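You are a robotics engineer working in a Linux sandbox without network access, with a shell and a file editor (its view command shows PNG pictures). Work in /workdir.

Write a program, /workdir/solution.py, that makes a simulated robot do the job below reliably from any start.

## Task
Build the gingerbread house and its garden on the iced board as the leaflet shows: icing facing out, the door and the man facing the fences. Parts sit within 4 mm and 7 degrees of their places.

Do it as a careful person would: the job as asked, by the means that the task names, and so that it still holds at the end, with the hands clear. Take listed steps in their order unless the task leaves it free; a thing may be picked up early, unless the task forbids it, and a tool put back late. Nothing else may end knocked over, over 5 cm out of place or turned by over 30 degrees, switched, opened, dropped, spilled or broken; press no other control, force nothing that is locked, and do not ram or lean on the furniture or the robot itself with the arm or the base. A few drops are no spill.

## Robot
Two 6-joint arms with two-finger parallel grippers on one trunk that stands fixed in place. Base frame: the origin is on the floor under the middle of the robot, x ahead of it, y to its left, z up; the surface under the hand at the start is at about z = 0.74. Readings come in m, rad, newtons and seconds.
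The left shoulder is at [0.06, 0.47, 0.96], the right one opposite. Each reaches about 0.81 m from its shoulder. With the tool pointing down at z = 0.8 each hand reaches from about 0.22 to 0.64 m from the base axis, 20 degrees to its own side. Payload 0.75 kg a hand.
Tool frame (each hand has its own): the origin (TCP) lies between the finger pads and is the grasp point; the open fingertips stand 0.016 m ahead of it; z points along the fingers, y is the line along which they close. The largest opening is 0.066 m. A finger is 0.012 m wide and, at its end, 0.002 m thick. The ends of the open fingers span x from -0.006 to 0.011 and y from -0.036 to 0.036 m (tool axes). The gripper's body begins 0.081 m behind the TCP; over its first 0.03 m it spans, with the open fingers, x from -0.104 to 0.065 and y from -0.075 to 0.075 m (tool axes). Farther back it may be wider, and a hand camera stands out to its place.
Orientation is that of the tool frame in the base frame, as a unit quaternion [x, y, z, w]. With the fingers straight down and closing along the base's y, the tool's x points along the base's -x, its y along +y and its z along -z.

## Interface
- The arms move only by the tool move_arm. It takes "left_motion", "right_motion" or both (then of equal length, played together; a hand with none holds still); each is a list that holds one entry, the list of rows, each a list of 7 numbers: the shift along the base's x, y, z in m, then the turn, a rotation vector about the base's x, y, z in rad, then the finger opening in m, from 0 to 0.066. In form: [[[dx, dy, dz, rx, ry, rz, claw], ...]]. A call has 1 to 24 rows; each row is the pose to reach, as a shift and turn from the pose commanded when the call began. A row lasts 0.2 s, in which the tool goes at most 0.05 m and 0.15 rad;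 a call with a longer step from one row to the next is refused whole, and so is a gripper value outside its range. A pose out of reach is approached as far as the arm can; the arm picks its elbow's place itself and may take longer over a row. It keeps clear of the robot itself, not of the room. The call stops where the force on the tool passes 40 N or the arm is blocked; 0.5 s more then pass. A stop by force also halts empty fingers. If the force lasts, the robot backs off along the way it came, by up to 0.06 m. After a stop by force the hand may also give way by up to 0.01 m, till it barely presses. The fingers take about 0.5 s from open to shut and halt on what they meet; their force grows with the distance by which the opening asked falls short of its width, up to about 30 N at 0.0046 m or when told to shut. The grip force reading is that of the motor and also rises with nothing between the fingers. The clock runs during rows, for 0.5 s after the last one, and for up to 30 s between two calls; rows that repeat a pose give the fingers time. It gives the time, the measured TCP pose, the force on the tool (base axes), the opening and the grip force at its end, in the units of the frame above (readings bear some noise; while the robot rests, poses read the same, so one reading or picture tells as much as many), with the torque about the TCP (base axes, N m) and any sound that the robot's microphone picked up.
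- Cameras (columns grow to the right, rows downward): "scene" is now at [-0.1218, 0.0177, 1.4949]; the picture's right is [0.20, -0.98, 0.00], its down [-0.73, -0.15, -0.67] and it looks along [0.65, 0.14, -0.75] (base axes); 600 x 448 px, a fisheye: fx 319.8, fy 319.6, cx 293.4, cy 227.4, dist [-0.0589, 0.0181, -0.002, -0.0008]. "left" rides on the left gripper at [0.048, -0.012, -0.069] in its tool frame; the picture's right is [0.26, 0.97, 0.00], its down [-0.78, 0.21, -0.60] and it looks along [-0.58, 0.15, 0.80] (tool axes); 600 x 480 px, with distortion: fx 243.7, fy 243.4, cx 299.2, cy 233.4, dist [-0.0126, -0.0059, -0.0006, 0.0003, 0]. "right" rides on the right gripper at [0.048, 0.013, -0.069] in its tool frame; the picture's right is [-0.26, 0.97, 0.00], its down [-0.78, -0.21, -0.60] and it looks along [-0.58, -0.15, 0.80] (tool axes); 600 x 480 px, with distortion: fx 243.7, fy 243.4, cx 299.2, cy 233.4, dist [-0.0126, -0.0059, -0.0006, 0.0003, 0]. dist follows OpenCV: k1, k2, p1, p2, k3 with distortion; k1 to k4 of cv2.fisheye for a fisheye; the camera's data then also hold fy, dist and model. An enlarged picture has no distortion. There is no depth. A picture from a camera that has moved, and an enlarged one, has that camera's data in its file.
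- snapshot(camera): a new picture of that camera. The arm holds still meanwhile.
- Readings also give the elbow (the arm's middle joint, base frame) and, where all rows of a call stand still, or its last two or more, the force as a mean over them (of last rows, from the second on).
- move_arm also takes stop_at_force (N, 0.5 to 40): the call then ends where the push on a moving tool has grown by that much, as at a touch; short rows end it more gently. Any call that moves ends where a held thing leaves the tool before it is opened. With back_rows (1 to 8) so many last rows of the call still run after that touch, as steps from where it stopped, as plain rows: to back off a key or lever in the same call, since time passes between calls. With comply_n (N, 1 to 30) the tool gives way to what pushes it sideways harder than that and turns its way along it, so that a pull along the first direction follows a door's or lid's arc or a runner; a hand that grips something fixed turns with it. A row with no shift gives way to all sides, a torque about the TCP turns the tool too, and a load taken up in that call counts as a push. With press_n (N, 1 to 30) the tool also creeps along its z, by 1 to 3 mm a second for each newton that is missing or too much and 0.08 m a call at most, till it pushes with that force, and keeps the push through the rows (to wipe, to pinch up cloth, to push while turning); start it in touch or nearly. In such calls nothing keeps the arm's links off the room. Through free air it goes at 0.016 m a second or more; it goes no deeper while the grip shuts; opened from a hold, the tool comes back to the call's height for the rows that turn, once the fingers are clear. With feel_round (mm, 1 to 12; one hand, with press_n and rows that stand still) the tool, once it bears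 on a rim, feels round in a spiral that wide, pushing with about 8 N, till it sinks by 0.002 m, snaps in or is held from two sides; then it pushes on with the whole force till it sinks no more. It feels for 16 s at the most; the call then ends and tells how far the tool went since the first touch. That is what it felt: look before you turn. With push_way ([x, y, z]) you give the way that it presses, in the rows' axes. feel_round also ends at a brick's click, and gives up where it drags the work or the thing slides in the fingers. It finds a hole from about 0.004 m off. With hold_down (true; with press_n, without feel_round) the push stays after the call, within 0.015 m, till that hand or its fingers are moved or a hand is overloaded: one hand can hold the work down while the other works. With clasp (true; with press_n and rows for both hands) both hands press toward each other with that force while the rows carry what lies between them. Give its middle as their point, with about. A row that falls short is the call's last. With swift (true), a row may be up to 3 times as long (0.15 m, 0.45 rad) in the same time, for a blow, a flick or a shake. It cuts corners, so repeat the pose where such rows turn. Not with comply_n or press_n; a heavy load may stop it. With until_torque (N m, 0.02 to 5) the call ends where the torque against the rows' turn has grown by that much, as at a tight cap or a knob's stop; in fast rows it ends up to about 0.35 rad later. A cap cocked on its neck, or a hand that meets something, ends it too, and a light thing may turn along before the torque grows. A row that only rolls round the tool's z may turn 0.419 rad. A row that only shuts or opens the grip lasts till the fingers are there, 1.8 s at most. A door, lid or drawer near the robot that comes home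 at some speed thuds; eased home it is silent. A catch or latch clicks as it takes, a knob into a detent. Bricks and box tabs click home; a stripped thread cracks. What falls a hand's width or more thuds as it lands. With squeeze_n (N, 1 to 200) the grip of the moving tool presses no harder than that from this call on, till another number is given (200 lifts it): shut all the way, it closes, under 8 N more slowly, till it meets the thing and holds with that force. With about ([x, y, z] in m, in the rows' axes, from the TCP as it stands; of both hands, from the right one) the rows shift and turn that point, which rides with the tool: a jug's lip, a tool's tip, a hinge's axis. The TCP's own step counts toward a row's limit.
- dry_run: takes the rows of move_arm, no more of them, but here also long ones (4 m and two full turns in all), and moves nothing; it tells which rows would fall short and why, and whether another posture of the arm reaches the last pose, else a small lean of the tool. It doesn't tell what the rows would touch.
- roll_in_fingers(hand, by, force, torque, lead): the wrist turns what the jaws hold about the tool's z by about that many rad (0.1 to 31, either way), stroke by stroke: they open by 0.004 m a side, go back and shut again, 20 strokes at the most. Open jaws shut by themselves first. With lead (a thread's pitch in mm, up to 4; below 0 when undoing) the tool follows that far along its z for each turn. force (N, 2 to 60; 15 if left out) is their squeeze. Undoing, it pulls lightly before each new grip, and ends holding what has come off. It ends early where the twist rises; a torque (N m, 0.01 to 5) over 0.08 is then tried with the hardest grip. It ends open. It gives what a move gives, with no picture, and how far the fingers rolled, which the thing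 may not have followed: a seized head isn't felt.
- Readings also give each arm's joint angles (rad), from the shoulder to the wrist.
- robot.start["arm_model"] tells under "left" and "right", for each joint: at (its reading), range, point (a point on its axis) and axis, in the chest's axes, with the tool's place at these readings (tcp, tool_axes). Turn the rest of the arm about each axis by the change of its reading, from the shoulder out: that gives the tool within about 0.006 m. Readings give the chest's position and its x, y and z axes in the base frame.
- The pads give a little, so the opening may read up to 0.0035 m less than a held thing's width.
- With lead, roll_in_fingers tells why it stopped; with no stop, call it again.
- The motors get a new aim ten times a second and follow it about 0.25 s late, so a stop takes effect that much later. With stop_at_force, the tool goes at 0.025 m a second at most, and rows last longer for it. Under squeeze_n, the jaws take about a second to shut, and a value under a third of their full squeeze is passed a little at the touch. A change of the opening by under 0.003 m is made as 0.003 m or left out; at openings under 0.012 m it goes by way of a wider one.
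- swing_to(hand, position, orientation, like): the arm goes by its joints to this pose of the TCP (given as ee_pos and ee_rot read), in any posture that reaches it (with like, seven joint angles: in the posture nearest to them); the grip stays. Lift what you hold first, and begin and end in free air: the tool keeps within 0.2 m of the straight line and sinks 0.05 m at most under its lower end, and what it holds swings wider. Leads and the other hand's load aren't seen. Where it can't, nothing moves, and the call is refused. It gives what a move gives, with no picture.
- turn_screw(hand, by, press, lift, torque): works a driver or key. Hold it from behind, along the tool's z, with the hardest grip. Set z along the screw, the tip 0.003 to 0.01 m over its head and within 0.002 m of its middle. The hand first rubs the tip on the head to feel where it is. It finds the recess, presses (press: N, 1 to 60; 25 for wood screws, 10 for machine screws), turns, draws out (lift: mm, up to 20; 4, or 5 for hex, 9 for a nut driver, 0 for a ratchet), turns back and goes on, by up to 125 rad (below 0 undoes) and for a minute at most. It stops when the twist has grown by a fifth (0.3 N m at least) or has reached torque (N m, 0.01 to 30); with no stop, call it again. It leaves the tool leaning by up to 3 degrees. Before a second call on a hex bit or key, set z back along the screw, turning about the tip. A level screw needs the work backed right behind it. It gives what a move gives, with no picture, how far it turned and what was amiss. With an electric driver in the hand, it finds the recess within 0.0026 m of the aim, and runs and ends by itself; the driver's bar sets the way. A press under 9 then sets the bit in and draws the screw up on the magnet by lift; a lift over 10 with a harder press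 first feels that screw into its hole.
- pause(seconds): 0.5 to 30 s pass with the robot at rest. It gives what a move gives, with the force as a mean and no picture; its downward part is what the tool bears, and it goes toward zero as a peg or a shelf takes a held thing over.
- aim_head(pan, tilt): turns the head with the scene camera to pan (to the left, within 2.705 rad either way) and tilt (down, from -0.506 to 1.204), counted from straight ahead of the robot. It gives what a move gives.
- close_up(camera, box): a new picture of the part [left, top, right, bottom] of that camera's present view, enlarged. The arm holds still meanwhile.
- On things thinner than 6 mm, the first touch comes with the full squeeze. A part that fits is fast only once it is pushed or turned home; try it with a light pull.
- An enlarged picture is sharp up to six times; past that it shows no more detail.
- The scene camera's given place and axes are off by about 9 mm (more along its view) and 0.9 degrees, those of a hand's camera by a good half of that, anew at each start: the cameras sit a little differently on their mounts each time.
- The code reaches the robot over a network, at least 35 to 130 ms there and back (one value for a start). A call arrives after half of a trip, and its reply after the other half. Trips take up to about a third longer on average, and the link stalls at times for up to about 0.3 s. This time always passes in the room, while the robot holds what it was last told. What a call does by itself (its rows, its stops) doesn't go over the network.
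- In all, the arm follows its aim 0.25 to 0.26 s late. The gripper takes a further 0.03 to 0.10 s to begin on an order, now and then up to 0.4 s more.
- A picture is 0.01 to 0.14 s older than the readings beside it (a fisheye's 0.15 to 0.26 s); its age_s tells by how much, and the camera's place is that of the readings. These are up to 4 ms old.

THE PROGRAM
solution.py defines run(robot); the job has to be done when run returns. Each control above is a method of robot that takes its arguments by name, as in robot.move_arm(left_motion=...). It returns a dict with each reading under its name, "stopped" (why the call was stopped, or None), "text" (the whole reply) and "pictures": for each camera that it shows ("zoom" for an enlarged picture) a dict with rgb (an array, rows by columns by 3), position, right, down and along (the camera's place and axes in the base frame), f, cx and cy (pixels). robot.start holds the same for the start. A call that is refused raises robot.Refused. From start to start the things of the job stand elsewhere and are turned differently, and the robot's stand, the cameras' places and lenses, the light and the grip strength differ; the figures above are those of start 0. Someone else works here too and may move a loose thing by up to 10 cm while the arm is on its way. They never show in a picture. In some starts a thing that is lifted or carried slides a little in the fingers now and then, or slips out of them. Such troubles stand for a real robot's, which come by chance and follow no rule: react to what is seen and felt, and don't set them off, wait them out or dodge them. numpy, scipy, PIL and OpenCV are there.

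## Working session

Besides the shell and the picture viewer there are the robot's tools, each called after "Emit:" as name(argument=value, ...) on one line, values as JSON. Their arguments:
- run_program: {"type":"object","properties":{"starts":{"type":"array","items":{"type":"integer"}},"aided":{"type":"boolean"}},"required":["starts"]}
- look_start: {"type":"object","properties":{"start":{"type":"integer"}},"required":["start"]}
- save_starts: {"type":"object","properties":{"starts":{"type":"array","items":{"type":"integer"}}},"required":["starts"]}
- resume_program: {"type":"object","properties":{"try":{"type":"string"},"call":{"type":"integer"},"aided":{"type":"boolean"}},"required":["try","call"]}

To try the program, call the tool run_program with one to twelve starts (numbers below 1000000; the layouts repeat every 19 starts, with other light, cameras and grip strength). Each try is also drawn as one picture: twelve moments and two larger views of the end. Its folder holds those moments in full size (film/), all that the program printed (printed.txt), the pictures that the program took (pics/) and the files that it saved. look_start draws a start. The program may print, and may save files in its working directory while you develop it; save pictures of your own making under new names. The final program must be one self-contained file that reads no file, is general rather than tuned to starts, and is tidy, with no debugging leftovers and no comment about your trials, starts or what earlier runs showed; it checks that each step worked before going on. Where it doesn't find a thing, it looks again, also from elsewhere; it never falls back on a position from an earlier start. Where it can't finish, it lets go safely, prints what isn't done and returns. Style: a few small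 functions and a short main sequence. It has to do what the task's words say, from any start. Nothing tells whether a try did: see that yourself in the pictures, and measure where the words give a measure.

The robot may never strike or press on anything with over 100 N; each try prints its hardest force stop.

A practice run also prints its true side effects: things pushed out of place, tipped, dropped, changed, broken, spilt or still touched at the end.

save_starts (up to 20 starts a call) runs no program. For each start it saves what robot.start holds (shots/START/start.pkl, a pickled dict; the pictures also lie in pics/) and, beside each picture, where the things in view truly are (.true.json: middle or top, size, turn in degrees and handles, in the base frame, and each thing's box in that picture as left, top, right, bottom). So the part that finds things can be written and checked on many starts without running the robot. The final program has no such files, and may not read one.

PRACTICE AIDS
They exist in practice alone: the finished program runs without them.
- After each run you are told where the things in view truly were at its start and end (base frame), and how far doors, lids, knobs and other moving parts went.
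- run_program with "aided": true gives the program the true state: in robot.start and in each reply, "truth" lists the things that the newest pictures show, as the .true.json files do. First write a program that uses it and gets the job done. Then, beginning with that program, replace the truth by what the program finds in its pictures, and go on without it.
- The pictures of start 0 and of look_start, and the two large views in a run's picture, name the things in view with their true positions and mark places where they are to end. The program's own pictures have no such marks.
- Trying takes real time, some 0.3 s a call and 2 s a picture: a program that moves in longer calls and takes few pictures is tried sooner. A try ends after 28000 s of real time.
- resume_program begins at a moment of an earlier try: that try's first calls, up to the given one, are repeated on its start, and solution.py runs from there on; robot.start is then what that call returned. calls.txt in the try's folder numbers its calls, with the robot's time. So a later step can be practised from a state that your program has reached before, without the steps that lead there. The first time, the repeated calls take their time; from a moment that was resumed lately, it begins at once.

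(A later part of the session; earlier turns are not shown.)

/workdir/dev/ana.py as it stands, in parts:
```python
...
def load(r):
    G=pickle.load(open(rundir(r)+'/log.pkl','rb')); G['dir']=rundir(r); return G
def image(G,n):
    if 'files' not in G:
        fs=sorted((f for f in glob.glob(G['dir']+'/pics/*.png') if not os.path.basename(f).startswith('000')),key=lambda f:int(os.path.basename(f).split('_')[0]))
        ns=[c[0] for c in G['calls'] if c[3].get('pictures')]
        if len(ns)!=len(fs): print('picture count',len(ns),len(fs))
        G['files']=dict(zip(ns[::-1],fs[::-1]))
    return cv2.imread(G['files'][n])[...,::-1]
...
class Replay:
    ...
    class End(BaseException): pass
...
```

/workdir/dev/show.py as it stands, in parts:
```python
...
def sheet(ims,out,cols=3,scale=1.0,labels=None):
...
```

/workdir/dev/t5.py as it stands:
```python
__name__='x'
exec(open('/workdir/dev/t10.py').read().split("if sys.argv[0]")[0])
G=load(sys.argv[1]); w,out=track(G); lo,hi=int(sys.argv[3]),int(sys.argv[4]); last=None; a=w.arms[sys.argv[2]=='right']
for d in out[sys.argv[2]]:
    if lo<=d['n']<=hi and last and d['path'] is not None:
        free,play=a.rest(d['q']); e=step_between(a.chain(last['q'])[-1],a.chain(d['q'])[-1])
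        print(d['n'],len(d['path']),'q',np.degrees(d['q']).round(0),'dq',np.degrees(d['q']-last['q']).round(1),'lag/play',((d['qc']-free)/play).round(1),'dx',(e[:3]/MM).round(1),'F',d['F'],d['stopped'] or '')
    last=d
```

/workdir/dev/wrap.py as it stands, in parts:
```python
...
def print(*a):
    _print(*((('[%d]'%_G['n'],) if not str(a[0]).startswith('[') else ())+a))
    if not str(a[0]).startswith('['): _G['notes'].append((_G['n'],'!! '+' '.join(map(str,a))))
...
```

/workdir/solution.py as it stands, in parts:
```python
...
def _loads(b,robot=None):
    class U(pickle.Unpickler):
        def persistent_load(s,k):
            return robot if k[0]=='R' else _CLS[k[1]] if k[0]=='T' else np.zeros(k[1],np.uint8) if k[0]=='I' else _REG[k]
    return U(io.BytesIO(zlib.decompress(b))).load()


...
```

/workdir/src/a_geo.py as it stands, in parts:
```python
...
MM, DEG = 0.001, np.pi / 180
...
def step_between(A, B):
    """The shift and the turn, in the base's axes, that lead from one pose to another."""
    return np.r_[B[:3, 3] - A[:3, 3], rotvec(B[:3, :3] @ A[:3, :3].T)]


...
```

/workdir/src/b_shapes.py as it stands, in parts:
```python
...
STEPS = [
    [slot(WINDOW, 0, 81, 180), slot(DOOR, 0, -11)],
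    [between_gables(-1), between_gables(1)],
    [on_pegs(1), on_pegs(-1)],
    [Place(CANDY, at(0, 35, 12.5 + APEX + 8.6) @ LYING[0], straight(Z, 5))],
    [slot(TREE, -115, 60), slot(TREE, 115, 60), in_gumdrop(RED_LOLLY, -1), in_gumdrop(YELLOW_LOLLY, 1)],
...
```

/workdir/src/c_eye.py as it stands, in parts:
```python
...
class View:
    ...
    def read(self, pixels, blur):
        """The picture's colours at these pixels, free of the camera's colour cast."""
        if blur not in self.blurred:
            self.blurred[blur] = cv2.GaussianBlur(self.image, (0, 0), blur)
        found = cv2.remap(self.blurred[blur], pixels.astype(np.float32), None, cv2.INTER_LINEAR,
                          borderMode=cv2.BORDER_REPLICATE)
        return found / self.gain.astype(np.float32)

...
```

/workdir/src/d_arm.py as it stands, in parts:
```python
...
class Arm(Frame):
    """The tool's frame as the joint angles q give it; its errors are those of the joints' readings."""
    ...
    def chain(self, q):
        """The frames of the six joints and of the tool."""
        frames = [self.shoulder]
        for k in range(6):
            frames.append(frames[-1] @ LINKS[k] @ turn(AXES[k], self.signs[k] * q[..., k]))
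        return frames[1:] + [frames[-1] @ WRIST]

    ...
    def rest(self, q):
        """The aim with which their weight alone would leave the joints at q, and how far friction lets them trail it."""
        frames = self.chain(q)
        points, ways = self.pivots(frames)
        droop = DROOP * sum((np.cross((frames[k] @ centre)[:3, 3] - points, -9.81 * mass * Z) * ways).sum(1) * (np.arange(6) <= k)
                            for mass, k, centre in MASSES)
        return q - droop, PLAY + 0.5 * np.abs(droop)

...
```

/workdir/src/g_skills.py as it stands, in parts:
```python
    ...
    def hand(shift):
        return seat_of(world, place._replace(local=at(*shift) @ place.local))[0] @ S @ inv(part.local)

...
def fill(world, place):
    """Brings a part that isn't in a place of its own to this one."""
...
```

```bash
cd /workdir && timeout 100 python dev/t5.py 10:13 left 50 100; timeout 100 python dev/t5.py 10:13 left 174 182;  timeout 100 python dev/t5.py 10:13 right 242 284
```

```text
50 21 q [ 36.  37.  36. -10.  94. 120.] dq [ 79.1  63.2 -76.4 -10.   -0.6 162.7] lag/play [-2.1  0.2  4.8  6.7 -6.7  0.8] dx [ 315.7 -448.4  -13.1] F [-5.3  3.2 -3. ] 
51 8 q [ 36.  58.  34. -11.  95. 120.] dq [ 0.2 21.  -1.9 -0.3  1.3  0.2] lag/play [-2.8  1.1  2.3  7.  -5.8 -2. ] dx [   2.4   -2.7 -197.4] F [-2.2  0.7  1.5] 
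53 7 q [ 35.  58.  39. -10.  89. 120.] dq [-0.9  0.7  5.5  0.3 -5.8  0.4] lag/play [-4.4  1.1  3.   7.1 -5.6 -0.9] dx [  2.3   8.  -35.8] F [ 0.4 -1.9  1.3] 
54 3 q [ 35.  57.  41. -10.  89. 120.] dq [-0.1 -0.8  1.4 -0.2 -0.9 -0. ] lag/play [-4.  -0.1  0.2  6.5 -0.9 -0.4] dx [-0.1  1.7  1.2] F [ 7.6 -5.  -1.2] 
55 3 q [ 35.  57.  41. -11.  89. 120.] dq [ 0.  -0.2  0.  -0.1  0.   0.2] lag/play [-2.3  2.1 -2.8  7.   2.2 -1.6] dx [ 0.1 -0.2  1.6] F [-5.5  4.2 -0.3] 
57 5 q [ 35.  58.  44. -11.  85. 121.] dq [-0.3  0.9  3.4 -0.4 -3.6  0.9] lag/play [-4.5  1.6  0.9  6.6 -3.4 -3.8] dx [ -1.1   6.2 -26.5] F [ 0.9 -0.6  0.7] 
58 3 q [ 35.  58.  45. -11.  85. 121.] dq [-0.1 -0.1  0.6  0.2 -0.2 -0.1] lag/play [-4.1 -0.4 -0.2  7.7 -2.7 -4.9] dx [-1.4  1.  -1.8] F [-0.3  0.2 -2.2] 
59 3 q [ 35.  58.  44. -11.  85. 121.] dq [ 0.  -0.3 -0.7 -0.1  0.2 -0.4] lag/play [-2.5 -0.2 -0.2  6.1 -1.9 -1.9] dx [ 2.8 -2.2  6.4] F [ 1.1 -1.5 -2.6] 
60 1 q [ 35.  58.  44. -11.  85. 121.] dq [ 0.  -0.1 -0.5 -0.   0.3  0.1] lag/play [-2.7 -0.1  1.2  6.4 -4.1 -2.8] dx [ 1.  -0.8  3.2] F [-1.7  1.7  0.3] 
61 5 q [ 35.  57.  42. -11.  88. 121.] dq [-0.  -0.7 -1.3  0.1  2.3 -0.3] lag/play [-2.1 -0.7  0.4  5.8 -2.3 -5.2] dx [-0.3  0.3 14.2] F [ 0.5 -0.6 -3.4] 
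62 7 q [ 35.  56.  39. -11.  91. 120.] dq [ 0.  -1.2 -2.8  0.   3.9 -0.9] lag/play [-2.3 -0.9  1.9  5.6 -5.  -3.9] dx [ 0.1 -0.4 26.4] F [ 0.8 -0.2 -2.7] 
65 16 q [38. 53. 39.  2. 82. 30.] dq [  2.9  -2.7  -0.7  12.6  -9.4 -90. ] lag/play [ 0.7  0.3 -2.4 -3.4  5.2 -2.9] dx [-10.5 -82.1  27.6] F [ 4.5 -4.3 -2.5] 
66 15 q [ 40.  51.  38.  14.  73. -57.] dq [  2.4  -2.4  -0.8  12.3  -8.8 -86.4] lag/play [  2.8  -2.3   9.   -4.6 -16.   -2.4] dx [-15.5 -73.2  42.9] F [ 7.1 -6.   0.5] 
67 4 q [ 40.  55.  39.  14.  73. -57.] dq [-0.2  4.8  1.3  0.3 -0.1 -0.4] lag/play [  2.2   1.2   3.9  -6.  -12.4   1.2] dx [ -6.2   6.9 -60. ] F [ 1.7 -0.5  0.6] 
70 8 q [ 40.  58.  41.  15.  70. -58.] dq [ 0.1  2.2  2.2  0.2 -3.5 -0.9] lag/play [  3.6   1.    3.8  -6.  -11.9   0.8] dx [ -1.5  -0.2 -34.4] F [-3.2  2.3  0.6] 
71 3 q [ 40.  58.  40.  14.  70. -58.] dq [-0.   0.5 -1.2 -0.2  0.8 -0. ] lag/play [  1.8   0.5   4.6  -6.9 -13.8   0.9] dx [ 1.2 -0.3  0.5] F [-3.4  3.4  0.5] 
72 3 q [ 40.  58.  39.  14.  71. -58.] dq [ 0.1 -0.2 -1.4  0.1  0.5  0.3] lag/play [  1.4  -1.4   8.1  -5.3 -16.9   0.3] dx [ 2.6 -3.4 10.1] F [ 0.3 -1.4 -1.4] 
73 3 q [ 40.  57.  39.  14.  73. -57.] dq [ 0.  -1.2 -0.2 -0.3  2.4  0.4] lag/play [  1.2  -1.6   3.9  -6.7 -10.6   3.3] dx [-3.7  3.5 12.3] F [ 0.6 -1.2 -3.1] 
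76 6 q [ 40.  58.  40.  14.  70. -58.] dq [-0.1  1.4  1.4  0.2 -2.8 -0.7] lag/play [  1.8   0.5   6.5  -5.4 -14.8   1.7] dx [  1.3  -0.1 -22.1] F [ 0.8 -0.1  1. ] 
77 3 q [ 40.  58.  39.  15.  71. -58.] dq [-0.  -0.1 -1.1  0.3  0.6 -0. ] lag/play [  3.9  -1.7   7.9  -7.  -17.6   3.6] dx [ 1.3 -2.3  7.1] F [ 5.8 -5.3 -1. ] 
78 3 q [ 40.  58.  40.  15.  71. -58.] dq [-0.  -0.1  1.2 -0.2 -0.6 -0. ] lag/play [  4.2  -1.6   7.   -8.  -16.3   4.4] dx [-1.5  2.5 -6.2] F [ 4.6 -3.9 -1.1] 
81 3 q [ 40.  58.  40.  14.  71. -58.] dq [ 0.1 -0.1 -0.2 -0.2  0.  -0. ] lag/play [  4.1  -1.7   5.8  -7.2 -17.4   4.6] dx [ 0.6 -0.6  1.9] F [-0.3 -0.8 -2.9] 
82 3 q [ 40.  58.  40.  14.  70. -58.] dq [ 0.1 -0.3 -0.3 -0.  -0.3  0.2] lag/play [  3.6  -1.4   6.4  -5.  -15.7   3.1] dx [ 1.6 -2.2  5. ] F [ 2.  -1.4 -0.8] 
83 3 q [ 40.  58.  40.  14.  71. -58.] dq [-0.   0.7  0.2  0.2  0.3  0.1] lag/play [  1.9   0.    7.2  -5.8 -15.1   0.5] dx [-2.6  1.9 -8.7] F [-3.8  4.1 -0.5] 
84 3 q [ 40.  57.  37.  14.  74. -56.] dq [ 0.  -1.5 -3.  -0.4  3.3  1.3] lag/play [  1.7  -2.    8.   -6.7 -14.7  -2.9] dx [ 2.6 -1.9 31.8] F [ 6.3 -5.6 -0.5] 
87 7 q [ 39.  54.  49.  18.  62. -61.] dq [ -0.8  -3.1  12.5   3.9 -11.9  -4.9] lag/play [  1.4  -1.9   7.6  -3.8 -18.   -2.1] dx [ -1.7   2.3 -28.5] F [ 7.1 -4.5 -1.7] 
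88 3 q [ 39.  53.  50.  18.  61. -62.] dq [-0.1 -0.5  1.   0.4 -0.9 -0.7] lag/play [  1.6  -1.6   5.5  -6.1 -13.7   3.2] dx [-0.2 -0.2  1.2] F [ 4.  -2.7 -2.6] 
89 3 q [ 39.  53.  50.  18.  61. -62.] dq [ 0.  -0.2 -0.5 -0.4  0.3  0.6] lag/play [  1.3  -1.4   4.8  -6.1 -13.7   1. ] dx [ 1.3 -0.4  4.5] F [ 1.5 -0.8 -2.4] 
91 3 q [ 39.  53.  51.  18.  61. -62.] dq [-0.   0.   0.6  0.1 -0.3 -0.4] lag/play [ 4.2  1.   1.4 -8.1 -9.   6. ] dx [-1.   1.2 -3.3] F [-4.   3.6  0.7] 
92 3 q [ 39.  53.  49.  18.  62. -61.] dq [ 0.   0.5 -1.1 -0.4  0.7  0.5] lag/play [  4.2   0.7   3.5  -5.9 -12.1   3.1] dx [ 1.3 -0.3  0.3] F [-5.5  4.2  0.1] 
93 3 q [ 39.  54.  49.  18.  62. -61.] dq [ 0.1  0.3 -0.7  0.3  0.1 -0. ] lag/play [  3.7   0.3   5.2  -5.5 -14.6   1.4] dx [ 0.6 -2.7  1.1] F [-4.9  4.7 -0.7] 
94 6 q [ 40.  54.  50.  18.  60. -62.] dq [ 0.2  0.5  1.2  0.2 -1.7 -0.2] lag/play [  1.9   0.7   5.4  -5.5 -12.5  -0.4] dx [ -2.1  -1.2 -11. ] F [ 1.1 -0.3  0.4] 
95 5 q [ 40.  54.  50.  18.  60. -62.] dq [-0.2  0.2  0.2  0.2 -0.3 -0.4] lag/play [  1.1   1.    5.5  -6.4 -14.6   0.8] dx [ 0.7  1.  -3.3] F [-1.8  1.9  3.9] 
96 1 q [ 39.  55.  50.  19.  60. -62.] dq [-0.1  0.3  0.1  0.2 -0.1 -0.3] lag/play [  2.2   0.7   5.3  -7.4 -14.2   3.1] dx [ 0.2  1.3 -3.6] F [-3.1  2.4  0. ] 
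97 6 q [ 39.  52.  52.  18.  61. -63.] dq [-0.5 -2.7  1.7 -0.1  1.  -0.4] lag/play [  1.7  -1.4   5.5  -6.5 -11.2   3.1] dx [-0.6  7.1 17.4] F [ 4.5 -5.2 -1.7] 
98 5 q [ 38.  47.  54.  18.  64. -63.] dq [-1.  -4.8  1.9 -0.   3.  -0.1] lag/play [  1.5  -1.5   6.4  -7.5 -11.9   0.1] dx [-1.1 12.7 37.8] F [ 5.5 -4.5 -0.8] 
175 17 q [ 48.  43.  64. -11.  61.  48.] dq [  8.6  17.6 -32.7   0.5  -5.3 -81.6] lag/play [ 0.7  2.3 -2.6 -1.5  4.2 -0.8] dx [  71.8 -175.5    7.9] F [-2.3  3.5 -0.8] 
178 7 q [48. 46. 64. -8. 57. 47.] dq [-0.5  3.3 -0.   2.4 -3.5 -0.5] lag/play [-0.   2.  -1.   1.7  0.9  0.4] dx [  1.1  -5.5 -31.7] F [-2.1  1.5  0.1] 
179 3 q [47. 46. 64. -8. 57. 47.] dq [-0.1  0.1  0.   0.3 -0.2 -0.1] lag/play [ 2.8 -0.3 -0.6  0.2  0.7  3.5] dx [ 0.4  0.  -0.7] F [ 2.5 -2.  -2.7] 
180 3 q [47. 46. 64. -8. 57. 47.] dq [ 0.  -0.1  0.1 -0.1 -0.2  0.2] lag/play [ 3.3 -0.3 -0.6  1.4  1.3  2.5] dx [ 0.6 -0.2  0.8] F [ 2.5 -1.3 -3.1] 
181 3 q [47. 41. 67. -8. 57. 46.] dq [-0.7 -4.5  2.9  0.5  0.6 -0.9] lag/play [ 0.4  0.3 -1.5  0.   6.3 -1.3] dx [-1.4  9.4 28. ] F [ 5.  -4.4 -1.8] 
243 21 q [ 45.  21.  82.  14.  66. -13.] dq [   0.2    5.6  -13.   -16.1   11.  -115.4] lag/play [ 4.5  1.6  0.6 -9.2 -3.7  2.7] dx [ 38.6 -12.4   4.1] F [-2.4 -2.8 -1.5] 
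244 21 q [  46.   27.   69.   -3.   76. -132.] dq [   0.5    5.9  -12.9  -17.    10.9 -118.9] lag/play [  0.2  -0.1   6.5  -0.5 -23.8  -1.6] dx [ 47.1 -22.9  10.7] F [-2.6 -4.2 -0.8] 
245 6 q [  46.   48.   54.   -3.   77. -132.] dq [  0.   20.2 -14.6  -0.2   0.1  -0.2] lag/play [  0.1  -0.1   8.2   1.2 -27.5   0.5] dx [  32.6   33.  -110.9] F [-4.1 -5.5 -0.4] 
248 8 q [  46.   52.   52.   -2.   75. -132.] dq [ 0.6  4.3 -2.1  1.3 -1.6 -0. ] lag/play [  1.    0.4   5.8   6.2 -22.8  -1.9] dx [ -3.3  12.3 -31.9] F [-4.6 -5.3  0.2] 
249 3 q [  46.   52.   51.   -2.   76. -132.] dq [-0.   0.5 -0.9  0.1  0.9 -0.1] lag/play [  1.6  -0.1   8.    6.  -26.6  -1.3] dx [0.3 0.1 0.1] F [-4.4 -5.3 -0.2] 
250 3 q [  46.   52.   51.   -2.   76. -132.] dq [-0.1 -0.1 -0.2  0.2  0.1  0.2] lag/play [  2.9  -2.   10.7   5.1 -30.6  -0.7] dx [1.1 0.  1.8] F [ 4.4  2.7 -0.4] 
252 3 q [  46.   52.   51.   -2.   76. -132.] dq [-0.1 -0.1  0.  -0.2 -0.1 -0.1] lag/play [ -1.5  -1.8   9.2   1.4 -31.   -3. ] dx [ 1.4 -0.7  0.6] F [-1.3 -1.1 -1.4] 
253 3 q [  46.   53.   50.   -2.   76. -132.] dq [-0.1  0.8 -0.7 -0.1 -0.  -0.2] lag/play [ -1.1  -0.6  10.7   2.  -31.7  -2. ] dx [ 1.8  0.2 -4.1] F [0.9 0.6 1.4] 
254 3 q [  46.   53.   50.   -2.   76. -132.] dq [-0.1 -0.  -0.1 -0.  -0.  -0.1] lag/play [ -0.6  -2.6  11.8   2.1 -33.2  -1.4] dx [0.9 0.  0.9] F [ 0.9  0.5 -1. ] 
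255 4 q [  46.   55.   46.   -2.   77. -131.] dq [-0.2  2.1 -3.8 -0.3  1.6  0.8] lag/play [  9.3  -0.4   8.4   5.3 -30.3   2.1] dx [ 6.6  2.6 -2. ] F [ -5.9 -10.3   1.2] 
256 4 q [  45.   55.   46.   -2.   77. -131.] dq [-0.2  0.2 -0.6 -0.   0.1 -0.2] lag/play [ 12.5  -2.7  10.    7.7 -33.6   4.3] dx [ 2.8 -0.1  1.2] F [ 4.4 -1.1 -2.7] 
257 5 q [  46.   55.   46.   -2.   77. -131.] dq [ 0.  -0.2  0.4 -0.  -0.3  0. ] lag/play [ 13.9  -2.5  10.7   8.9 -31.3   5. ] dx [-0.2  0.1  0.4] F [ 7.5  2.2 -1.3] 
258 9 q [  29.   39.   45.    7.   80. -127.] dq [-16.5 -16.4  -1.2   9.4   2.8   4.6] lag/play [ -2.   -2.9  12.2   2.6 -30.   -4.7] dx [  90.4 -101.6  175.1] F [ 2.6  1.7 -1. ] 
259 8 q [  45.   48.   55.   -2.   75. -133.] dq [16.4  9.  10.  -8.7 -4.9 -6.1] lag/play [  1.1   0.8   6.2   0.3 -21.    0.5] dx [-103.9   90.6 -147.6] F [1.5 0.6 1. ] 
262 7 q [  46.   51.   52.   -2.   75. -132.] dq [ 0.8  3.6 -3.  -0.1 -0.5  0.9] lag/play [  2.4   1.3   5.5  -1.1 -23.9   4.5] dx [  0.6  11.2 -20.2] F [-5.2 -5.6  6.8] 
263 4 q [  46.   52.   51.   -2.   75. -132.] dq [ 0.1  0.4 -0.7 -0.2  0.3  0.5] lag/play [ -0.5   1.1   6.8  -0.6 -25.6   1.1] dx [ 0.4  1.4 -0.1] F [-5.  -4.5  7.6] 
264 4 q [  46.   52.   51.   -2.   75. -132.] dq [ 0.   0.4 -0.7 -0.   0.2 -0.1] lag/play [ -1.2   1.    8.7  -1.1 -27.    0.1] dx [1.3 1.4 0.1] F [-1.2 -1.8  9.9] 
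265 3 q [  46.   49.   55.   -2.   75. -132.] dq [-0.8 -3.1  4.  -0.2  0.2 -0.4] lag/play [ -2.7  -1.8   8.1   0.4 -20.9  -4. ] dx [ -2.7 -14.9  10.4] F [ 4.1  5.4 -0.8] 
268 6 q [  46.   52.   52.   -3.   74. -131.] dq [ 0.8  3.4 -2.2 -0.4 -1.2  0.6] lag/play [  1.    0.3   6.8   2.  -28.5  -2.2] dx [  0.3   9.5 -22.6] F [-4.6 -4.6  0.2] 
269 3 q [  46.   52.   52.   -3.   74. -131.] dq [-0.   0.  -0.4  0.   0.4 -0. ] lag/play [ -0.9  -1.9  10.1   3.9 -32.1  -4.5] dx [0.5 0.2 1.8] F [ 0.5 -0.2 -1.9] 
272 4 q [  47.   51.   54.   -3.   72. -132.] dq [ 0.2 -1.   2.3 -0.1 -1.9 -0.1] lag/play [  3.2  -2.1   9.8   4.9 -28.9  -5.8] dx [-2.3 -0.3 -1.9] F [ 4.9  4.3 -2.2] 
273 3 q [  47.   51.   55.   -3.   72. -132.] dq [ 0.1 -0.1  0.4  0.  -0.2 -0.3] lag/play [  2.8  -2.1   9.    5.5 -27.7  -4.2] dx [-1.8  0.  -1.1] F [ 4.8  1.8 -1.8] 
274 3 q [  47.   51.   55.   -3.   73. -132.] dq [-0.  -0.1 -0.1  0.1  0.2 -0.2] lag/play [  3.   -2.2   7.4   5.  -27.8  -3.2] dx [-0.4 -0.   1.3] F [ 0.9 -0.6 -2.3] 
275 5 q [  47.   53.   51.   -3.   75. -131.] dq [-0.   2.1 -3.9 -0.2  2.   0.9] lag/play [  9.9   0.    6.4   7.6 -29.   -1. ] dx [ 5.1  4.1 -1.4] F [ -7.2 -10.5   3.6] 
276 4 q [  46.   54.   50.   -3.   75. -131.] dq [-0.2  0.3 -0.7 -0.1  0.1 -0.1] lag/play [ 13.1  -0.3   7.6   9.6 -32.2  -0.2] dx [ 3.1 -0.2  0.1] F [ -5.4 -10.5   1.8] 
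277 5 q [  46.   54.   50.   -3.   74. -131.] dq [ 0.  -0.   0.1 -0.1 -0.3  0. ] lag/play [ 14.7  -2.3   9.4  11.9 -30.8  -0.2] dx [ 0.7  0.3 -0.2] F [ 4.1 -1.1 -1.4] 
278 9 q [  30.   37.   50.    7.   76. -127.] dq [-16.5 -16.5  -0.3   9.6   2.    4. ] lag/play [ -0.3  -2.5   8.7   1.1 -23.8  -2.6] dx [ 92.6 -98.  170.1] F [ 1.2  0.5 -1.7] 
279 8 q [  47.   47.   58.   -2.   73. -133.] dq [16.7 10.   7.7 -8.7 -3.5 -5.7] lag/play [  0.4   0.2   7.8  -0.1 -24.1  -1.6] dx [-106.8   90.  -143.8] F [-0.6 -0.8  0.1] 
282 7 q [  47.   51.   53.   -3.   72. -132.] dq [ 0.6  3.9 -4.8 -1.  -0.7  1. ] lag/play [  0.8   1.    7.8  -1.1 -26.7   2. ] dx [  9.3  14.6 -13.4] F [-3.4 -3.4  7.6] 
283 5 q [  47.   51.   53.   -4.   72. -132.] dq [ 0.1  0.1 -0.1 -0.5  0.1  0.1] lag/play [ -2.4   1.1   9.9   3.9 -24.5   1.3] dx [ 0.2 -0.7 -1.1] F [0.5 0.7 8.8] 
284 4 q [  47.   51.   53.   -3.   72. -132.] dq [-0.1  0.2 -0.1  0.3  0.1 -0. ] lag/play [ -3.3   1.1  10.4   2.8 -24.8   1.5] dx [-0.5 -0.1 -1.5] F [2.3 1.6 9.7] 
```

```bash
cd /workdir && ls runs/010_start13 runs/010_start13/film; sed -n 60,90p runs/010_start13/calls.txt | cut -c1-300
```

```text
runs/010_start13:
calls.txt
film
film.png
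log.pkl
pics
printed.txt
solution.py

runs/010_start13/film:
00_0s.png
01_21s.png
02_45s.png
03_77s.png
04_110s.png
05_134s.png
06_170s.png
07_201s.png
08_253s.png
09_313s.png
10_370s.png
11_453s.png
60 132.3 s move_arm
61 134.0 s move_arm
62 136.0 s move_arm
63 136.1 s close_up
64 136.3 s close_up
65 140.4 s move_arm
66 144.0 s move_arm
67 145.4 s move_arm
68 145.5 s close_up
69 145.8 s close_up
70 148.2 s move_arm
71 149.5 s move_arm
72 150.7 s move_arm
73 152.0 s move_arm
74 152.1 s close_up
75 152.4 s close_up
76 154.4 s move_arm
77 155.6 s move_arm
78 157.1 s move_arm
79 157.2 s close_up
80 157.4 s close_up
81 158.8 s move_arm
82 160.2 s move_arm
83 161.4 s move_arm
84 162.9 s move_arm
85 163.0 s close_up
86 163.3 s close_up
87 165.6 s move_arm
88 167.0 s move_arm
89 168.2 s move_arm
90 168.3 s close_up
```

```bash
cd /workdir && cat dev/lib.py dev/build.py dev/t14.py; cat > dev/t15.py <<'E'
# replay from a checkpoint with the run's own code; prints each glide
import sys,os
R=sys.argv[1]; n0,n1=int(sys.argv[2]),int(sys.argv[3])
__name__='x'
exec(open('/workdir/dev/ana.py').read())
G=load(R); r=Replay(G,n0); w=_loads(G['cks'][n0][1],r)
_play=Arm.play
def play(s,aims,touching,**o):
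    q0,a0=s.q.copy(),s.aim.copy()
    _play(s,aims,touching,**o)
    f,p=s.rest(s.q); C=s.chain
    print(r.n,s.name[0],'rows',len(aims),'cmd',(step_between(C(a0)[-1],C(aims[-1])[-1])[:3]/MM).round(1),'got',(step_between(C(q0)[-1],C(s.q)[-1])[:3]/MM).round(1),'daim',np.degrees(aims[-1]-a0).round(2),'dq',np.degrees(s.q-q0).round(2),'lag/play',((aims[-1]-f)/p).round(1),'learn',(step_between(C(aims[-1])[-1],C(s.aim)[-1])[:3]/MM).round(1))
    if r.n>=n1: raise Replay.End()
Arm.play=play
_glide=Arm.glide
def glide(s,T,pace,touching=False):
    print('   glide',(step_between(s.hand.T,T)[:3]/MM).round(1),np.degrees(step_between(s.hand.T,T)[3:]).round(1),'q',np.degrees(s.q).round(0)); _glide(s,T,pace,touching)
Arm.glide=glide
try:
    for p in itertools.chain(*STEPS): fill(w,p)
except Replay.End: pass
E
timeout 300 python dev/t15.py 10:13 64 84
```

```text
import glob,sys,time,pickle,re,json,os
for _f in sorted(glob.glob('/workdir/src/?_*.py')): exec(compile(open(_f).read(),_f,'exec'))
sys.path.insert(0,'/workdir/dev')
from show import sheet
np.set_printoptions(precision=2,suppress=True,linewidth=170)
import glob,sys
src=''.join(open(f).read() for f in sorted(glob.glob('/workdir/src/?_*.py')))
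extra=''.join('\n\n'+open('/workdir/dev/'+f).read() for f in sys.argv[1:] if f.endswith('.py'))
extra+=''.join('\n'+f for f in sys.argv[1:] if not f.endswith('.py'))+'\n'
open('/workdir/solution.py','w').write(src+(extra if sys.argv[1:] else ''))
print(len(src.splitlines()),'lines')
__name__='x'
exec(open('/workdir/dev/ana.py').read())
G=load(sys.argv[1])
for i in sys.argv[2:]:
    m=G['meas'][int(i)]; w,v,t,a,k=restore(G,m); fits=[]
    f0=fit
    def fit(*a,**k):
        r=f0(*a,**k); fits.append('%.2f/%d'%(r.share,r.count)); return r
    r=measure(w,v,t,*a,**k); fit=f0
    print(line(int(i),m),'->',r,*fits)
65 l rows 16 cmd [-11.7 -82.   27.6] got [-10.5 -82.1  27.6] daim [  2.63  -2.12  -1.49  13.37  -8.92 -90.37] dq [  2.85  -2.72  -0.71  12.62  -9.38 -90.04] lag/play [-0.6 -0.7 -1.7  4.2  2.2 -4.8] learn [0. 0. 0.]
66 l rows 15 cmd [-18.8 -72.5  44.9] got [-15.5 -73.2  42.9] daim [  2.51  -2.34  -0.95  12.52  -8.5  -86.06] dq [  2.45  -2.41  -0.82  12.32  -8.83 -86.35] lag/play [-0.2 -0.6 -1.9  2.4  4.  -2.4] learn [0. 0. 0.]
67 l rows 4 cmd [ -3.5   6.5 -84.4] got [ -6.2   6.9 -60. ] daim [-0.26  7.61  0.02 -0.    0.36 -0.  ] dq [-0.19  4.76  1.33  0.26 -0.11 -0.38] lag/play [-0.7  2.4 -5.2  0.8  7.   0.6] learn [ 0.2 -0.1  1.2]
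   glide [  0.5  -2.  -30.5] [ 0.3  0.4 -0.4] q [ 40.  55.  39.  14.  73. -57.]
70 l rows 8 cmd [ -3.   -1.8 -31.6] got [ -1.5  -0.2 -34.4] daim [ 0.33  1.62  2.8   0.21 -3.68 -1.09] dq [ 0.14  2.18  2.24  0.19 -3.53 -0.9 ] lag/play [ 0.8  1.6 -3.3  0.9  4.9 -0.9] learn [ 0.2 -0.1  0.7]
   glide [ 2.2 -1.7  3.8] [-0.2 -0.2 -0.2] q [ 40.  58.  41.  15.  70. -58.]
71 l rows 3 cmd [4.  1.5 3.7] got [ 1.2 -0.3  0.5] daim [-0.26  0.16 -1.02 -0.33  0.53 -0.  ] dq [-0.02  0.55 -1.21 -0.19  0.77 -0.03] lag/play [-1.1  1.  -2.3  0.   2.1 -0.6] learn [-0.4  0.3 -0.9]
   glide [ 1.  -1.4  3.2] [-0.4 -0.2  0. ] q [ 40.  58.  40.  14.  70. -58.]
72 l rows 3 cmd [ 2.3 -3.3 22.5] got [ 2.6 -3.4 10.1] daim [-0.   -1.93 -0.16  0.32  0.05  0.24] dq [ 0.05 -0.21 -1.37  0.07  0.5   0.28] lag/play [-1.5 -0.8  1.   1.6 -1.  -1. ] learn [ 0.5 -0.6  1.3]
something holds the left hand back
73 l rows 3 cmd [-1.1  2.1 23.5] got [-3.7  3.5 12.3] daim [-0.01 -1.06 -2.51 -0.53  3.69  0.86] dq [ 0.01 -1.19 -0.21 -0.31  2.39  0.38] lag/play [-1.5 -0.7 -5.1  0.1  7.   3. ] learn [-0.  -0.2 -0.1]
   glide [  1.9  -1.6 -18.4] [-0.4 -0.2  0.1] q [ 40.  57.  39.  14.  73. -57.]
76 l rows 6 cmd [ -3.4   2.3 -49.8] got [  1.3  -0.1 -22.1] daim [ 0.    2.96  3.43  0.44 -3.86 -1.01] dq [-0.07  1.44  1.44  0.23 -2.79 -0.65] lag/play [-0.8  0.8  0.3  1.4 -0.9 -0.6] learn [-0.3  0.3 -1.1]
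   glide [ 0.8 -1.4  3.7] [-0.3 -0.3  0. ] q [ 40.  58.  40.  14.  70. -58.]
77 l rows 3 cmd [ 2.4 -6.  27. ] got [ 1.3 -2.3  7.1] daim [ 0.26 -1.99 -0.9   0.02  0.33  0.24] dq [-0.02 -0.07 -1.11  0.28  0.64 -0.03] lag/play [ 1.3 -1.1  1.  -0.4 -2.9  1.7] learn [ 0.4 -0.2  0.8]
   glide [-0.5  0.9 -3.3] [ 0.2 -0.1  0.1] q [ 40.  58.  39.  15.  71. -58.]
78 l rows 3 cmd [-1.2  2.3 -5.8] got [-1.5  2.5 -6.2] daim [ 0.01 -0.03  1.02 -0.32 -0.41  0.02] dq [-0.02 -0.06  1.21 -0.16 -0.58 -0.03] lag/play [ 1.5 -1.1  0.  -1.4 -1.3  1.9] learn [-0.3  0.4 -0.9]
   glide [ 1.1 -1.8  3.3] [-0.3 -0.5  0. ] q [ 40.  58.  40.  15.  71. -58.]
81 l rows 3 cmd [ 2.6 -2.6  6.4] got [ 0.6 -0.6  1.9] daim [ 0.05 -0.11 -0.84 -0.07 -0.12  0.02] dq [ 0.07 -0.09 -0.19 -0.21  0.01 -0.01] lag/play [ 1.2 -1.1 -1.3 -0.3 -2.   1.9] learn [-0.2  0.3 -0.4]
   glide [ 0.4 -1.2  1.4] [-0.3 -0.2  0.1] q [ 40.  58.  40.  14.  71. -58.]
82 l rows 3 cmd [-0.5 -1.1  0.7] got [ 1.6 -2.2  5. ] daim [ 0.01 -0.02 -0.03  0.32 -0.05  0.03] dq [ 0.07 -0.29 -0.29 -0.03 -0.28  0.19] lag/play [ 0.7 -0.8 -0.6  1.8 -0.3  0.3] learn [ 0.1  0.1 -0. ]
   glide [-1.2  1.  -3.5] [ 0.2  0.5 -0. ] q [ 40.  58.  40.  14.  70. -58.]
83 l rows 3 cmd [ -4.    6.8 -26.3] got [-2.6  1.9 -8.7] daim [-0.26  1.93  0.81  0.04  0.32 -0.24] dq [-0.04  0.7   0.17  0.18  0.32  0.1 ] lag/play [-1.   0.5  1.   0.7 -0.3 -2.5] learn [-0. -0.  0.]
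something holds the left hand back
84 l rows 3 cmd [ 4.3 -2.7 50.8] got [ 2.6 -1.9 31.8] daim [ 0.01 -3.01 -3.5  -0.55  3.68  1.04] dq [ 0.03 -1.53 -2.98 -0.42  3.29  1.31] lag/play [-1.2 -1.  -0.3 -0.1  2.2 -4.3] learn [ 0.3 -0.4  0.5]
```

```bash
cd /workdir && timeout 100 python dev/ana.py 10:4 ls 46 400; tail -5 runs/010_start4/printed.txt; grep -A17 "START 4 " lay.txt | cut -c1-90
```

```text
#48 !! no grip gets the tree to its place
24:n49 s trimmings + 0.68/450 d0.3,0.0 | 25:n50 s tree + 0.64/450 d0.8,0.4
#50 !! no grip gets the tree to its place
26:n51 s trimmings + 0.67/450 d0.1,0.0 | 27:n52 s tree + 0.64/450 d0.1,0.1
#52 !! no grip gets the tree to its place
28:n53 s trimmings + 0.68/450 d0.0,0.0 | 29:n54 s tree + 0.64/450 d0.0,0.1
#54 !! no grip gets the tree to its place
#54 SKIP 7 tree 
#54 pick_up right tree
30:n56 r trimmings + 0.78/366 d1.4,0.1 | 31:n56 r tree NO 0.43/391 | 32:n57 s trimmings + 0.69/450 d0.0,0.0 | 33:n57 s tree + 0.64/450 d0.0,0.0 | 34:n59 r trimmings + 0.77/246 d0.1,0.0 | 35:n59 r tree NO 0.41/370 | 36:n60 s trimmings + 0.72/450 d0.0,0.0 | 37:n60 s tree + 0.63/450 d0.0,0.1 | 38:n65 s tree* + 0.65/450 d1.5,0.8 | 39:n66 r tree* NO 0.26/450
#66 put_down right tree
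40:n68 s iced boar + 0.88/450 d0.0,0.0 | 41:n68 s tree* + 0.63/450 d1.2,0.4 | 42:n69 r iced boar + 0.51/289 d0.1,0.0 | 43:n69 r tree* NO 0.31/450 | 44:n71 r iced boar + 0.53/179 d0.2,0.0 | 45:n71 r tree* NO 0.35/348 | 46:n72 s iced boar + 0.86/450 d0.0,0.0 | 47:n72 s tree* + 0.62/450 d0.3,0.2 | 48:n81 r iced boar + 0.68/284 d0.1,0.0 | 49:n81 r tree NO 0.50/438 | 50:n82 s iced boar + 0.88/450 d0.0,0.0 | 51:n82 s tree + 0.60/450 d0.8,1.0
#82 DONE 8 tree 0.23 t=137
#82 pick_up right red lollipop
52:n85 r red lolli + 0.92/442 d0.3,0.6 | 53:n88 r red lolli + 0.89/450 d0.3,0.1 | 54:n94 s red lolli* none 0.00/0 | 55:n95 r red lolli* + 0.53/430 d0.6,0.2
#95 put_down right red lollipop
56:n98 s iced boar + 0.81/198 d0.0,0.0 | 57:n98 s red lolli* + 0.75/56 d0.9,0.2 | 58:n99 r iced boar + 0.91/207 d0.1,0.0 | 59:n99 r red lolli* + 0.65/450 d0.2,0.2 | 60:n101 r iced boar + 0.86/161 d0.1,0.0 | 61:n101 r red lolli* + 0.57/450 d0.0,0.1 | 62:n107 r iced boar + 0.92/150 d0.0,0.0 | 63:n107 r red lolli + 0.84/395 d0.6,0.5
#107 DONE 9 red lollipop 0.19 t=176
#107 pick_up right yellow lollipop
64:n111 r yellow lo + 0.67/380 0.68/377 d1.9,4.6 | 65:n114 r yellow lo + 0.62/392 0.64/396 d2.6,6.4
#115 pick_up right yellow lollipop
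66:n117 r yellow lo NO 0.40/342 | 67:n118 s yellow lo none 0.00/6
#118 !! the yellow lollipop isn't where it should be
68:n121 s yellow lo + 0.78/142 0.77/141 d4.3,11.6
#121 pick_up right yellow lollipop
69:n123 r yellow lo + 0.71/413 0.71/413 d1.2,4.2 | 70:n126 r yellow lo + 0.69/424 0.72/427 d3.4,6.8
#127 pick_up right yellow lollipop
71:n129 r yellow lo NO 0.37/345 | 72:n130 s yellow lo none 0.68/22
#130 !! the yellow lollipop isn't where it should be
73:n133 s yellow lo + 0.80/144 0.79/144 d4.8,11.7
#133 pick_up right yellow lollipop
74:n135 r yellow lo + 0.65/428 0.65/430 d1.3,4.4 | 75:n138 r yellow lo + 0.69/430 0.71/434 d3.4,6.5
#139 pick_up right yellow lollipop
76:n141 r yellow lo NO 0.40/361 | 77:n142 s yellow lo none 0.82/28
#142 !! the yellow lollipop isn't where it should be
78:n145 s yellow lo + 0.78/143 0.78/141 d4.7,11.3
#145 pick_up right yellow lollipop
79:n147 r yellow lo + 0.68/424 0.71/426 d1.7,4.6 | 80:n150 r yellow lo + 0.71/447 0.69/448 d3.1,6.7
#151 pick_up right yellow lollipop
81:n153 r yellow lo NO 0.39/361 | 82:n154 s yellow lo + 0.97/32 0.94/34 d4.9,11.6
#155 pick_up right yellow lollipop
83:n157 r yellow lo + 0.73/388 0.74/386 d1.7,4.3 | 84:n159 r yellow lo + 0.74/447 0.73/449 d3.4,6.8
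#160 pick_up right yellow lollipop
85:n162 r yellow lo NO 0.34/360 | 86:n163 s yellow lo + 0.97/37 1.00/37 d4.8,11.0
#164 pick_up right yellow lollipop
87:n166 r yellow lo + 0.72/385 0.71/385 d1.6,4.2 | 88:n169 r yellow lo + 0.71/445 0.73/449 d3.3,6.3
#170 pick_up right yellow lollipop
89:n172 r yellow lo NO 0.33/362 | 90:n173 s yellow lo + 0.98/41 0.98/41 d4.6,10.8
#174 pick_up right yellow lollipop
91:n176 r yellow lo + 0.68/390 0.71/381 d1.3,3.6 | 92:n178 r yellow lo + 0.74/448 0.76/444 d3.7,6.6
#179 pick_up right yellow lollipop
93:n181 r yellow lo NO 0.35/364 | 94:n182 s yellow lo + 1.00/42 0.98/43 d4.9,10.3
#183 pick_up right yellow lollipop
95:n185 r yellow lo + 0.70/392 0.71/387 d1.3,3.5 | 96:n188 r yellow lo + 0.75/439 0.75/440 d3.5,6.6
#189 pick_up right yellow lollipop
97:n191 r yellow lo NO 0.32/368 | 98:n192 s yellow lo + 0.94/51 1.00/46 d5.4,10.3
#193 SKIP 10 yellow lollipop the yellow lollipop doesn't get to its place

[118] the yellow lollipop isn't where it should be
[130] the yellow lollipop isn't where it should be
[142] the yellow lollipop isn't where it should be
[193] SKIP 10 yellow lollipop the yellow lollipop doesn't get to its place
calls 193 sim 299 s real 1623 s cpu 42 s
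START 4 [-0.019, 0.796] [0.3758, 0.1808, 1.0058] [0.2767, -0.0828, 1.058] [-0.1172 -0.0017
   biscuit tree               [0.572, -0.326, 0.793] [0.05, 0.008, 0.084] -103.0 0 [0.751,
   biscuit tree               [0.592, -0.245, 0.793] [0.05, 0.008, 0.084] -103.0 0 [0.751,
   candy stick                [0.459, -0.423, 0.758] [0.013, 0.013, 0.126] -90.0 90 [0.752
   gingerbread door gable     [0.509, 0.264, 0.812] [0.11, 0.01, 0.121] -94.0 0 [0.751, 0.
   gingerbread man            [0.499, -0.266, 0.786] [0.046, 0.008, 0.069] -103.0 0 [0.751
   gingerbread roof           [0.362, 0.487, 0.754] [0.095, 0.132, 0.028] 167.0 0 [0.74, 0
   gingerbread roof           [0.676, 0.441, 0.754] [0.095, 0.132, 0.028] -155.0 0 [0.74, 
   gingerbread side wall      [0.371, 0.274, 0.783] [0.082, 0.008, 0.063] -94.0 0 [0.751, 
   gingerbread side wall      [0.441, 0.269, 0.783] [0.082, 0.008, 0.063] -94.0 0 [0.751, 
   gingerbread window gable   [0.58, 0.258, 0.812] [0.11, 0.008, 0.121] -94.0 0 [0.751, 0.
   iced board                 [0.462, 0.028, 0.756] [0.3, 0.224, 0.032] -90.0 0 [0.74, 0.7
   red lollipop               [0.391, -0.166, 0.758] [0.024, 0.024, 0.075] 115.0 102 [0.73
   wafer fence                [0.407, -0.287, 0.772] [0.056, 0.008, 0.042] -103.0 0 [0.751
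   wafer fence                [0.426, -0.205, 0.772] [0.056, 0.008, 0.042] -103.0 0 [0.751
   wall stand                 [0.475, 0.266, 0.751] [0.132, 0.25, 0.023] -94.0 0 [0.74, 0.
   yellow lollipop            [0.367, -0.274, 0.772] [0.024, 0.024, 0.075] 169.0 139 [0.73
START 5 [0.326, 0.595] [0.3678, 0.2504, 1.0835] [0.3391, -0.0936, 0.986] [-0.113   0.0318 
```

View /workdir/runs/010_start4/film.png

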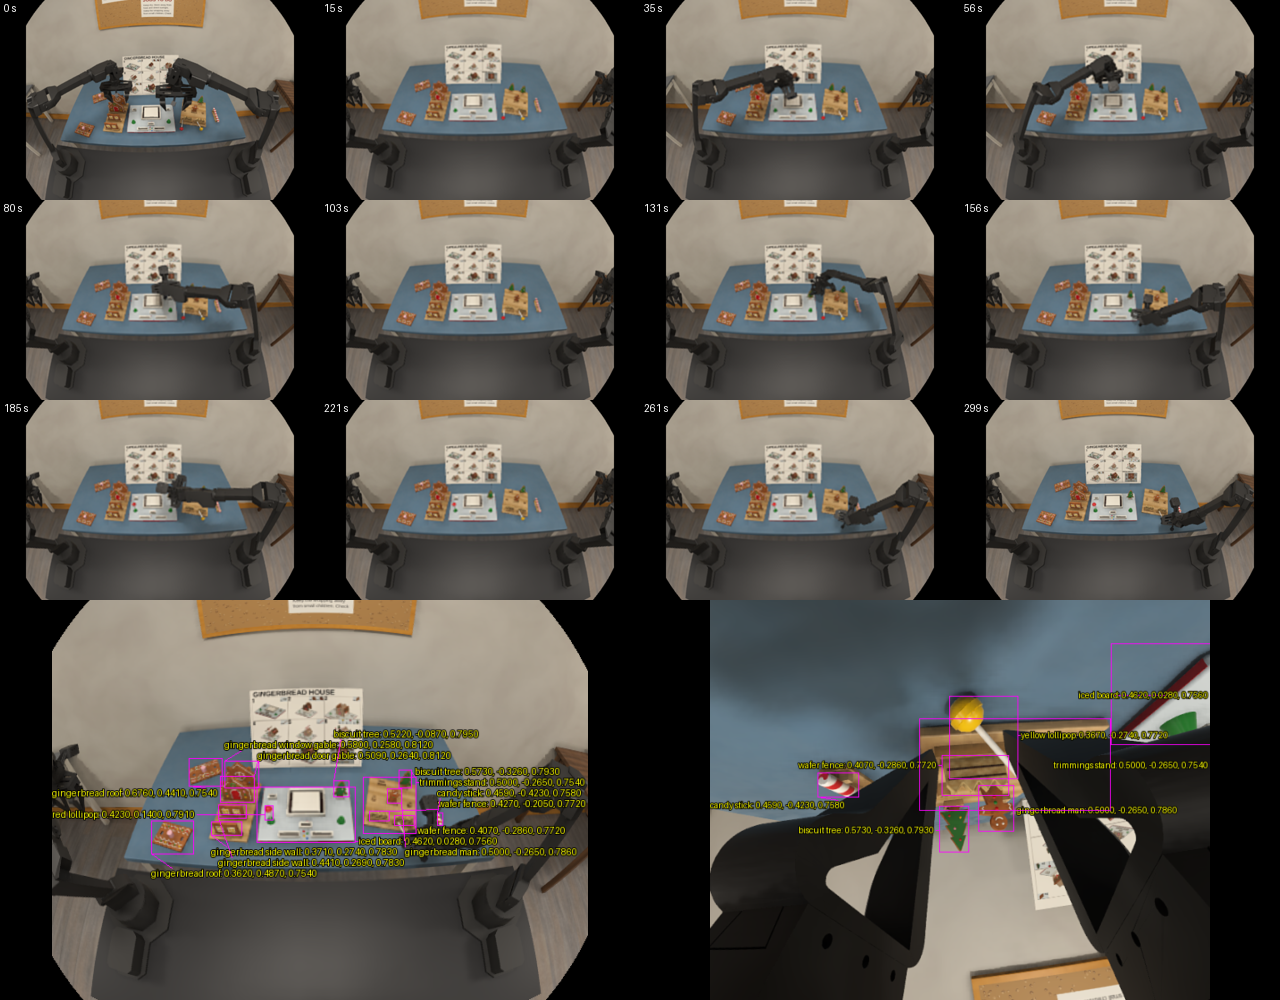

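```bash
cd /workdir && timeout 200 python dev/ana.py 10:4 see 4 0.62 64 65 66 68 31 39 43 49
```

```text
(no output)
```

View /workdir/pics/m.png

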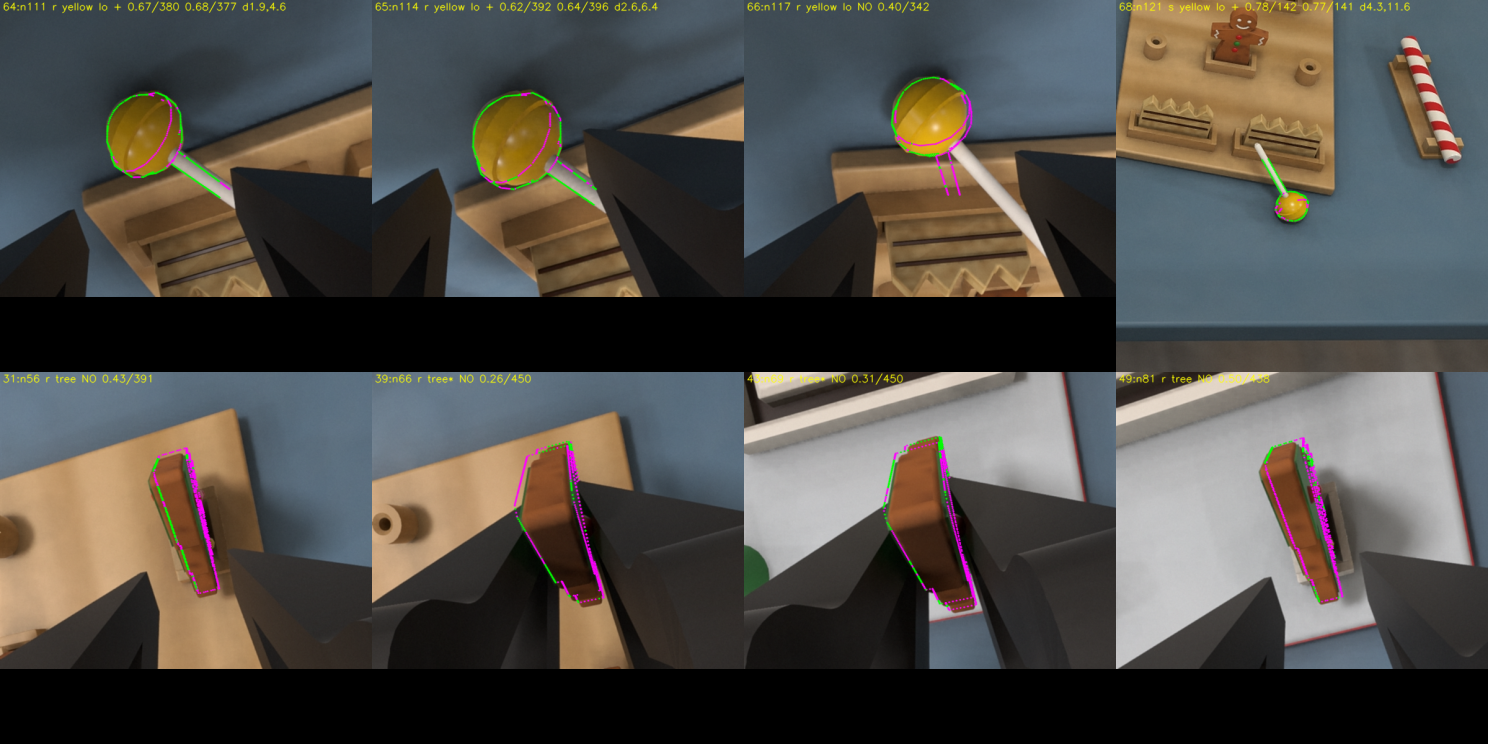

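```bash
cd /workdir && timeout 100 python dev/ana.py 10:12 ls 46 110 | cut -c1-1500; timeout 100 python - <<'E'
__name__='x'
exec(open('/workdir/dev/ana.py').read())
G=load('10:4'); H=load('10:12')
ims=[image(G,56),image(G,81),image(G,111),image(G,88)]
ms=[m for m in H['meas'] if 'gable' in m['name'] and m['cam']!='scene']
ns=sorted({m['n'] for m in ms}); print(ns)
ims+=[image(H,n) for n in (ns[1],ns[2],ns[7],ns[8])]
sheet([np.ascontiguousarray(i) for i in ims],'/workdir/pics/m.png',4,0.66,['']*8)
E
```

```text
24:n47 r iced boar + 0.86/450 d0.3,0.0
#49 pick_up left window gable
25:n51 l wall stan NO 0.46/450 | 26:n51 l window ga + 0.86/450 d0.6,0.5 | 27:n53 l wall stan + 0.53/426 d1.2,0.0 | 28:n53 l window ga + 0.82/450 d0.5,0.2 | 29:n58 s window ga* + 0.84/450 d0.8,0.7 | 30:n59 l window ga* + 0.78/450 d0.5,0.2
#59 hand_over left window gable
31:n62 s window ga* + 0.84/450 0.84/450 d1.2,3.0 | 32:n63 l window ga* + 0.74/450 0.77/450 d1.5,1.5 | 33:n66 r fingers + 0.95/121 d0.2,0.1 | 34:n66 r window ga* + 0.59/413 d0.5,0.3 | 35:n69 r fingers + 0.64/123 d0.2,0.1 | 36:n69 r window ga* NO 0.48/382 | 37:n70 s fingers + 0.77/180 d0.4,0.5 | 38:n70 s window ga* + 0.84/450 d1.7,1.1 | 39:n78 s window ga* + 0.85/450 d0.6,0.8 | 40:n79 r window ga* NO 0.47/372
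#79 put_down right window gable
41:n82 s iced boar + 0.92/450 d0.1,0.0 | 42:n82 s window ga* + 0.84/190 d0.7,1.2 | 43:n83 r iced boar + 0.80/372 d0.2,0.0 | 44:n83 r window ga* + 0.64/359 d0.5,0.1 | 45:n85 r iced boar + 0.68/328 d0.1,0.0 | 46:n85 r window ga* + 0.58/368 d0.3,0.2 | 47:n93 r iced boar + 0.72/436 d0.0,0.0 | 48:n93 r window ga + 0.67/412 d0.6,0.9
#93 DONE 0 window gable 0.16 t=155
#93 pick_up left door gable
49:n96 l wall stan + 0.73/386 d0.3,0.0 | 50:n96 l door gabl + 0.72/450 d0.8,0.7 | 51:n98 l wall stan + 0.83/335 d0.0,0.0 | 52:n98 l door gabl + 0.76/450 d0.1,0.1 | 53:n104 s door gabl* + 0.83/450 d0.2,0.9 | 54:n105 l door gabl* + 0.58/450 0.56/450 d0.2,0.1
#105 put_down left door gable
55:n108 s iced boar + 0.91/423 d0.0,0.0 | 56:n108 s door gabl* + 0.86/450 d0.9,0.2 | 57:n109 l iced boar + 0.95/64 d0.0,0.0 | 58:n109 l door gabl* + 0.50/450 d0.2,0.2
[51, 53, 59, 63, 66, 69, 79, 83, 85, 93, 96, 98, 105, 109, 111, 117, 132, 134, 139, 169, 171, 173, 229, 231, 238, 240, 250, 252]
```

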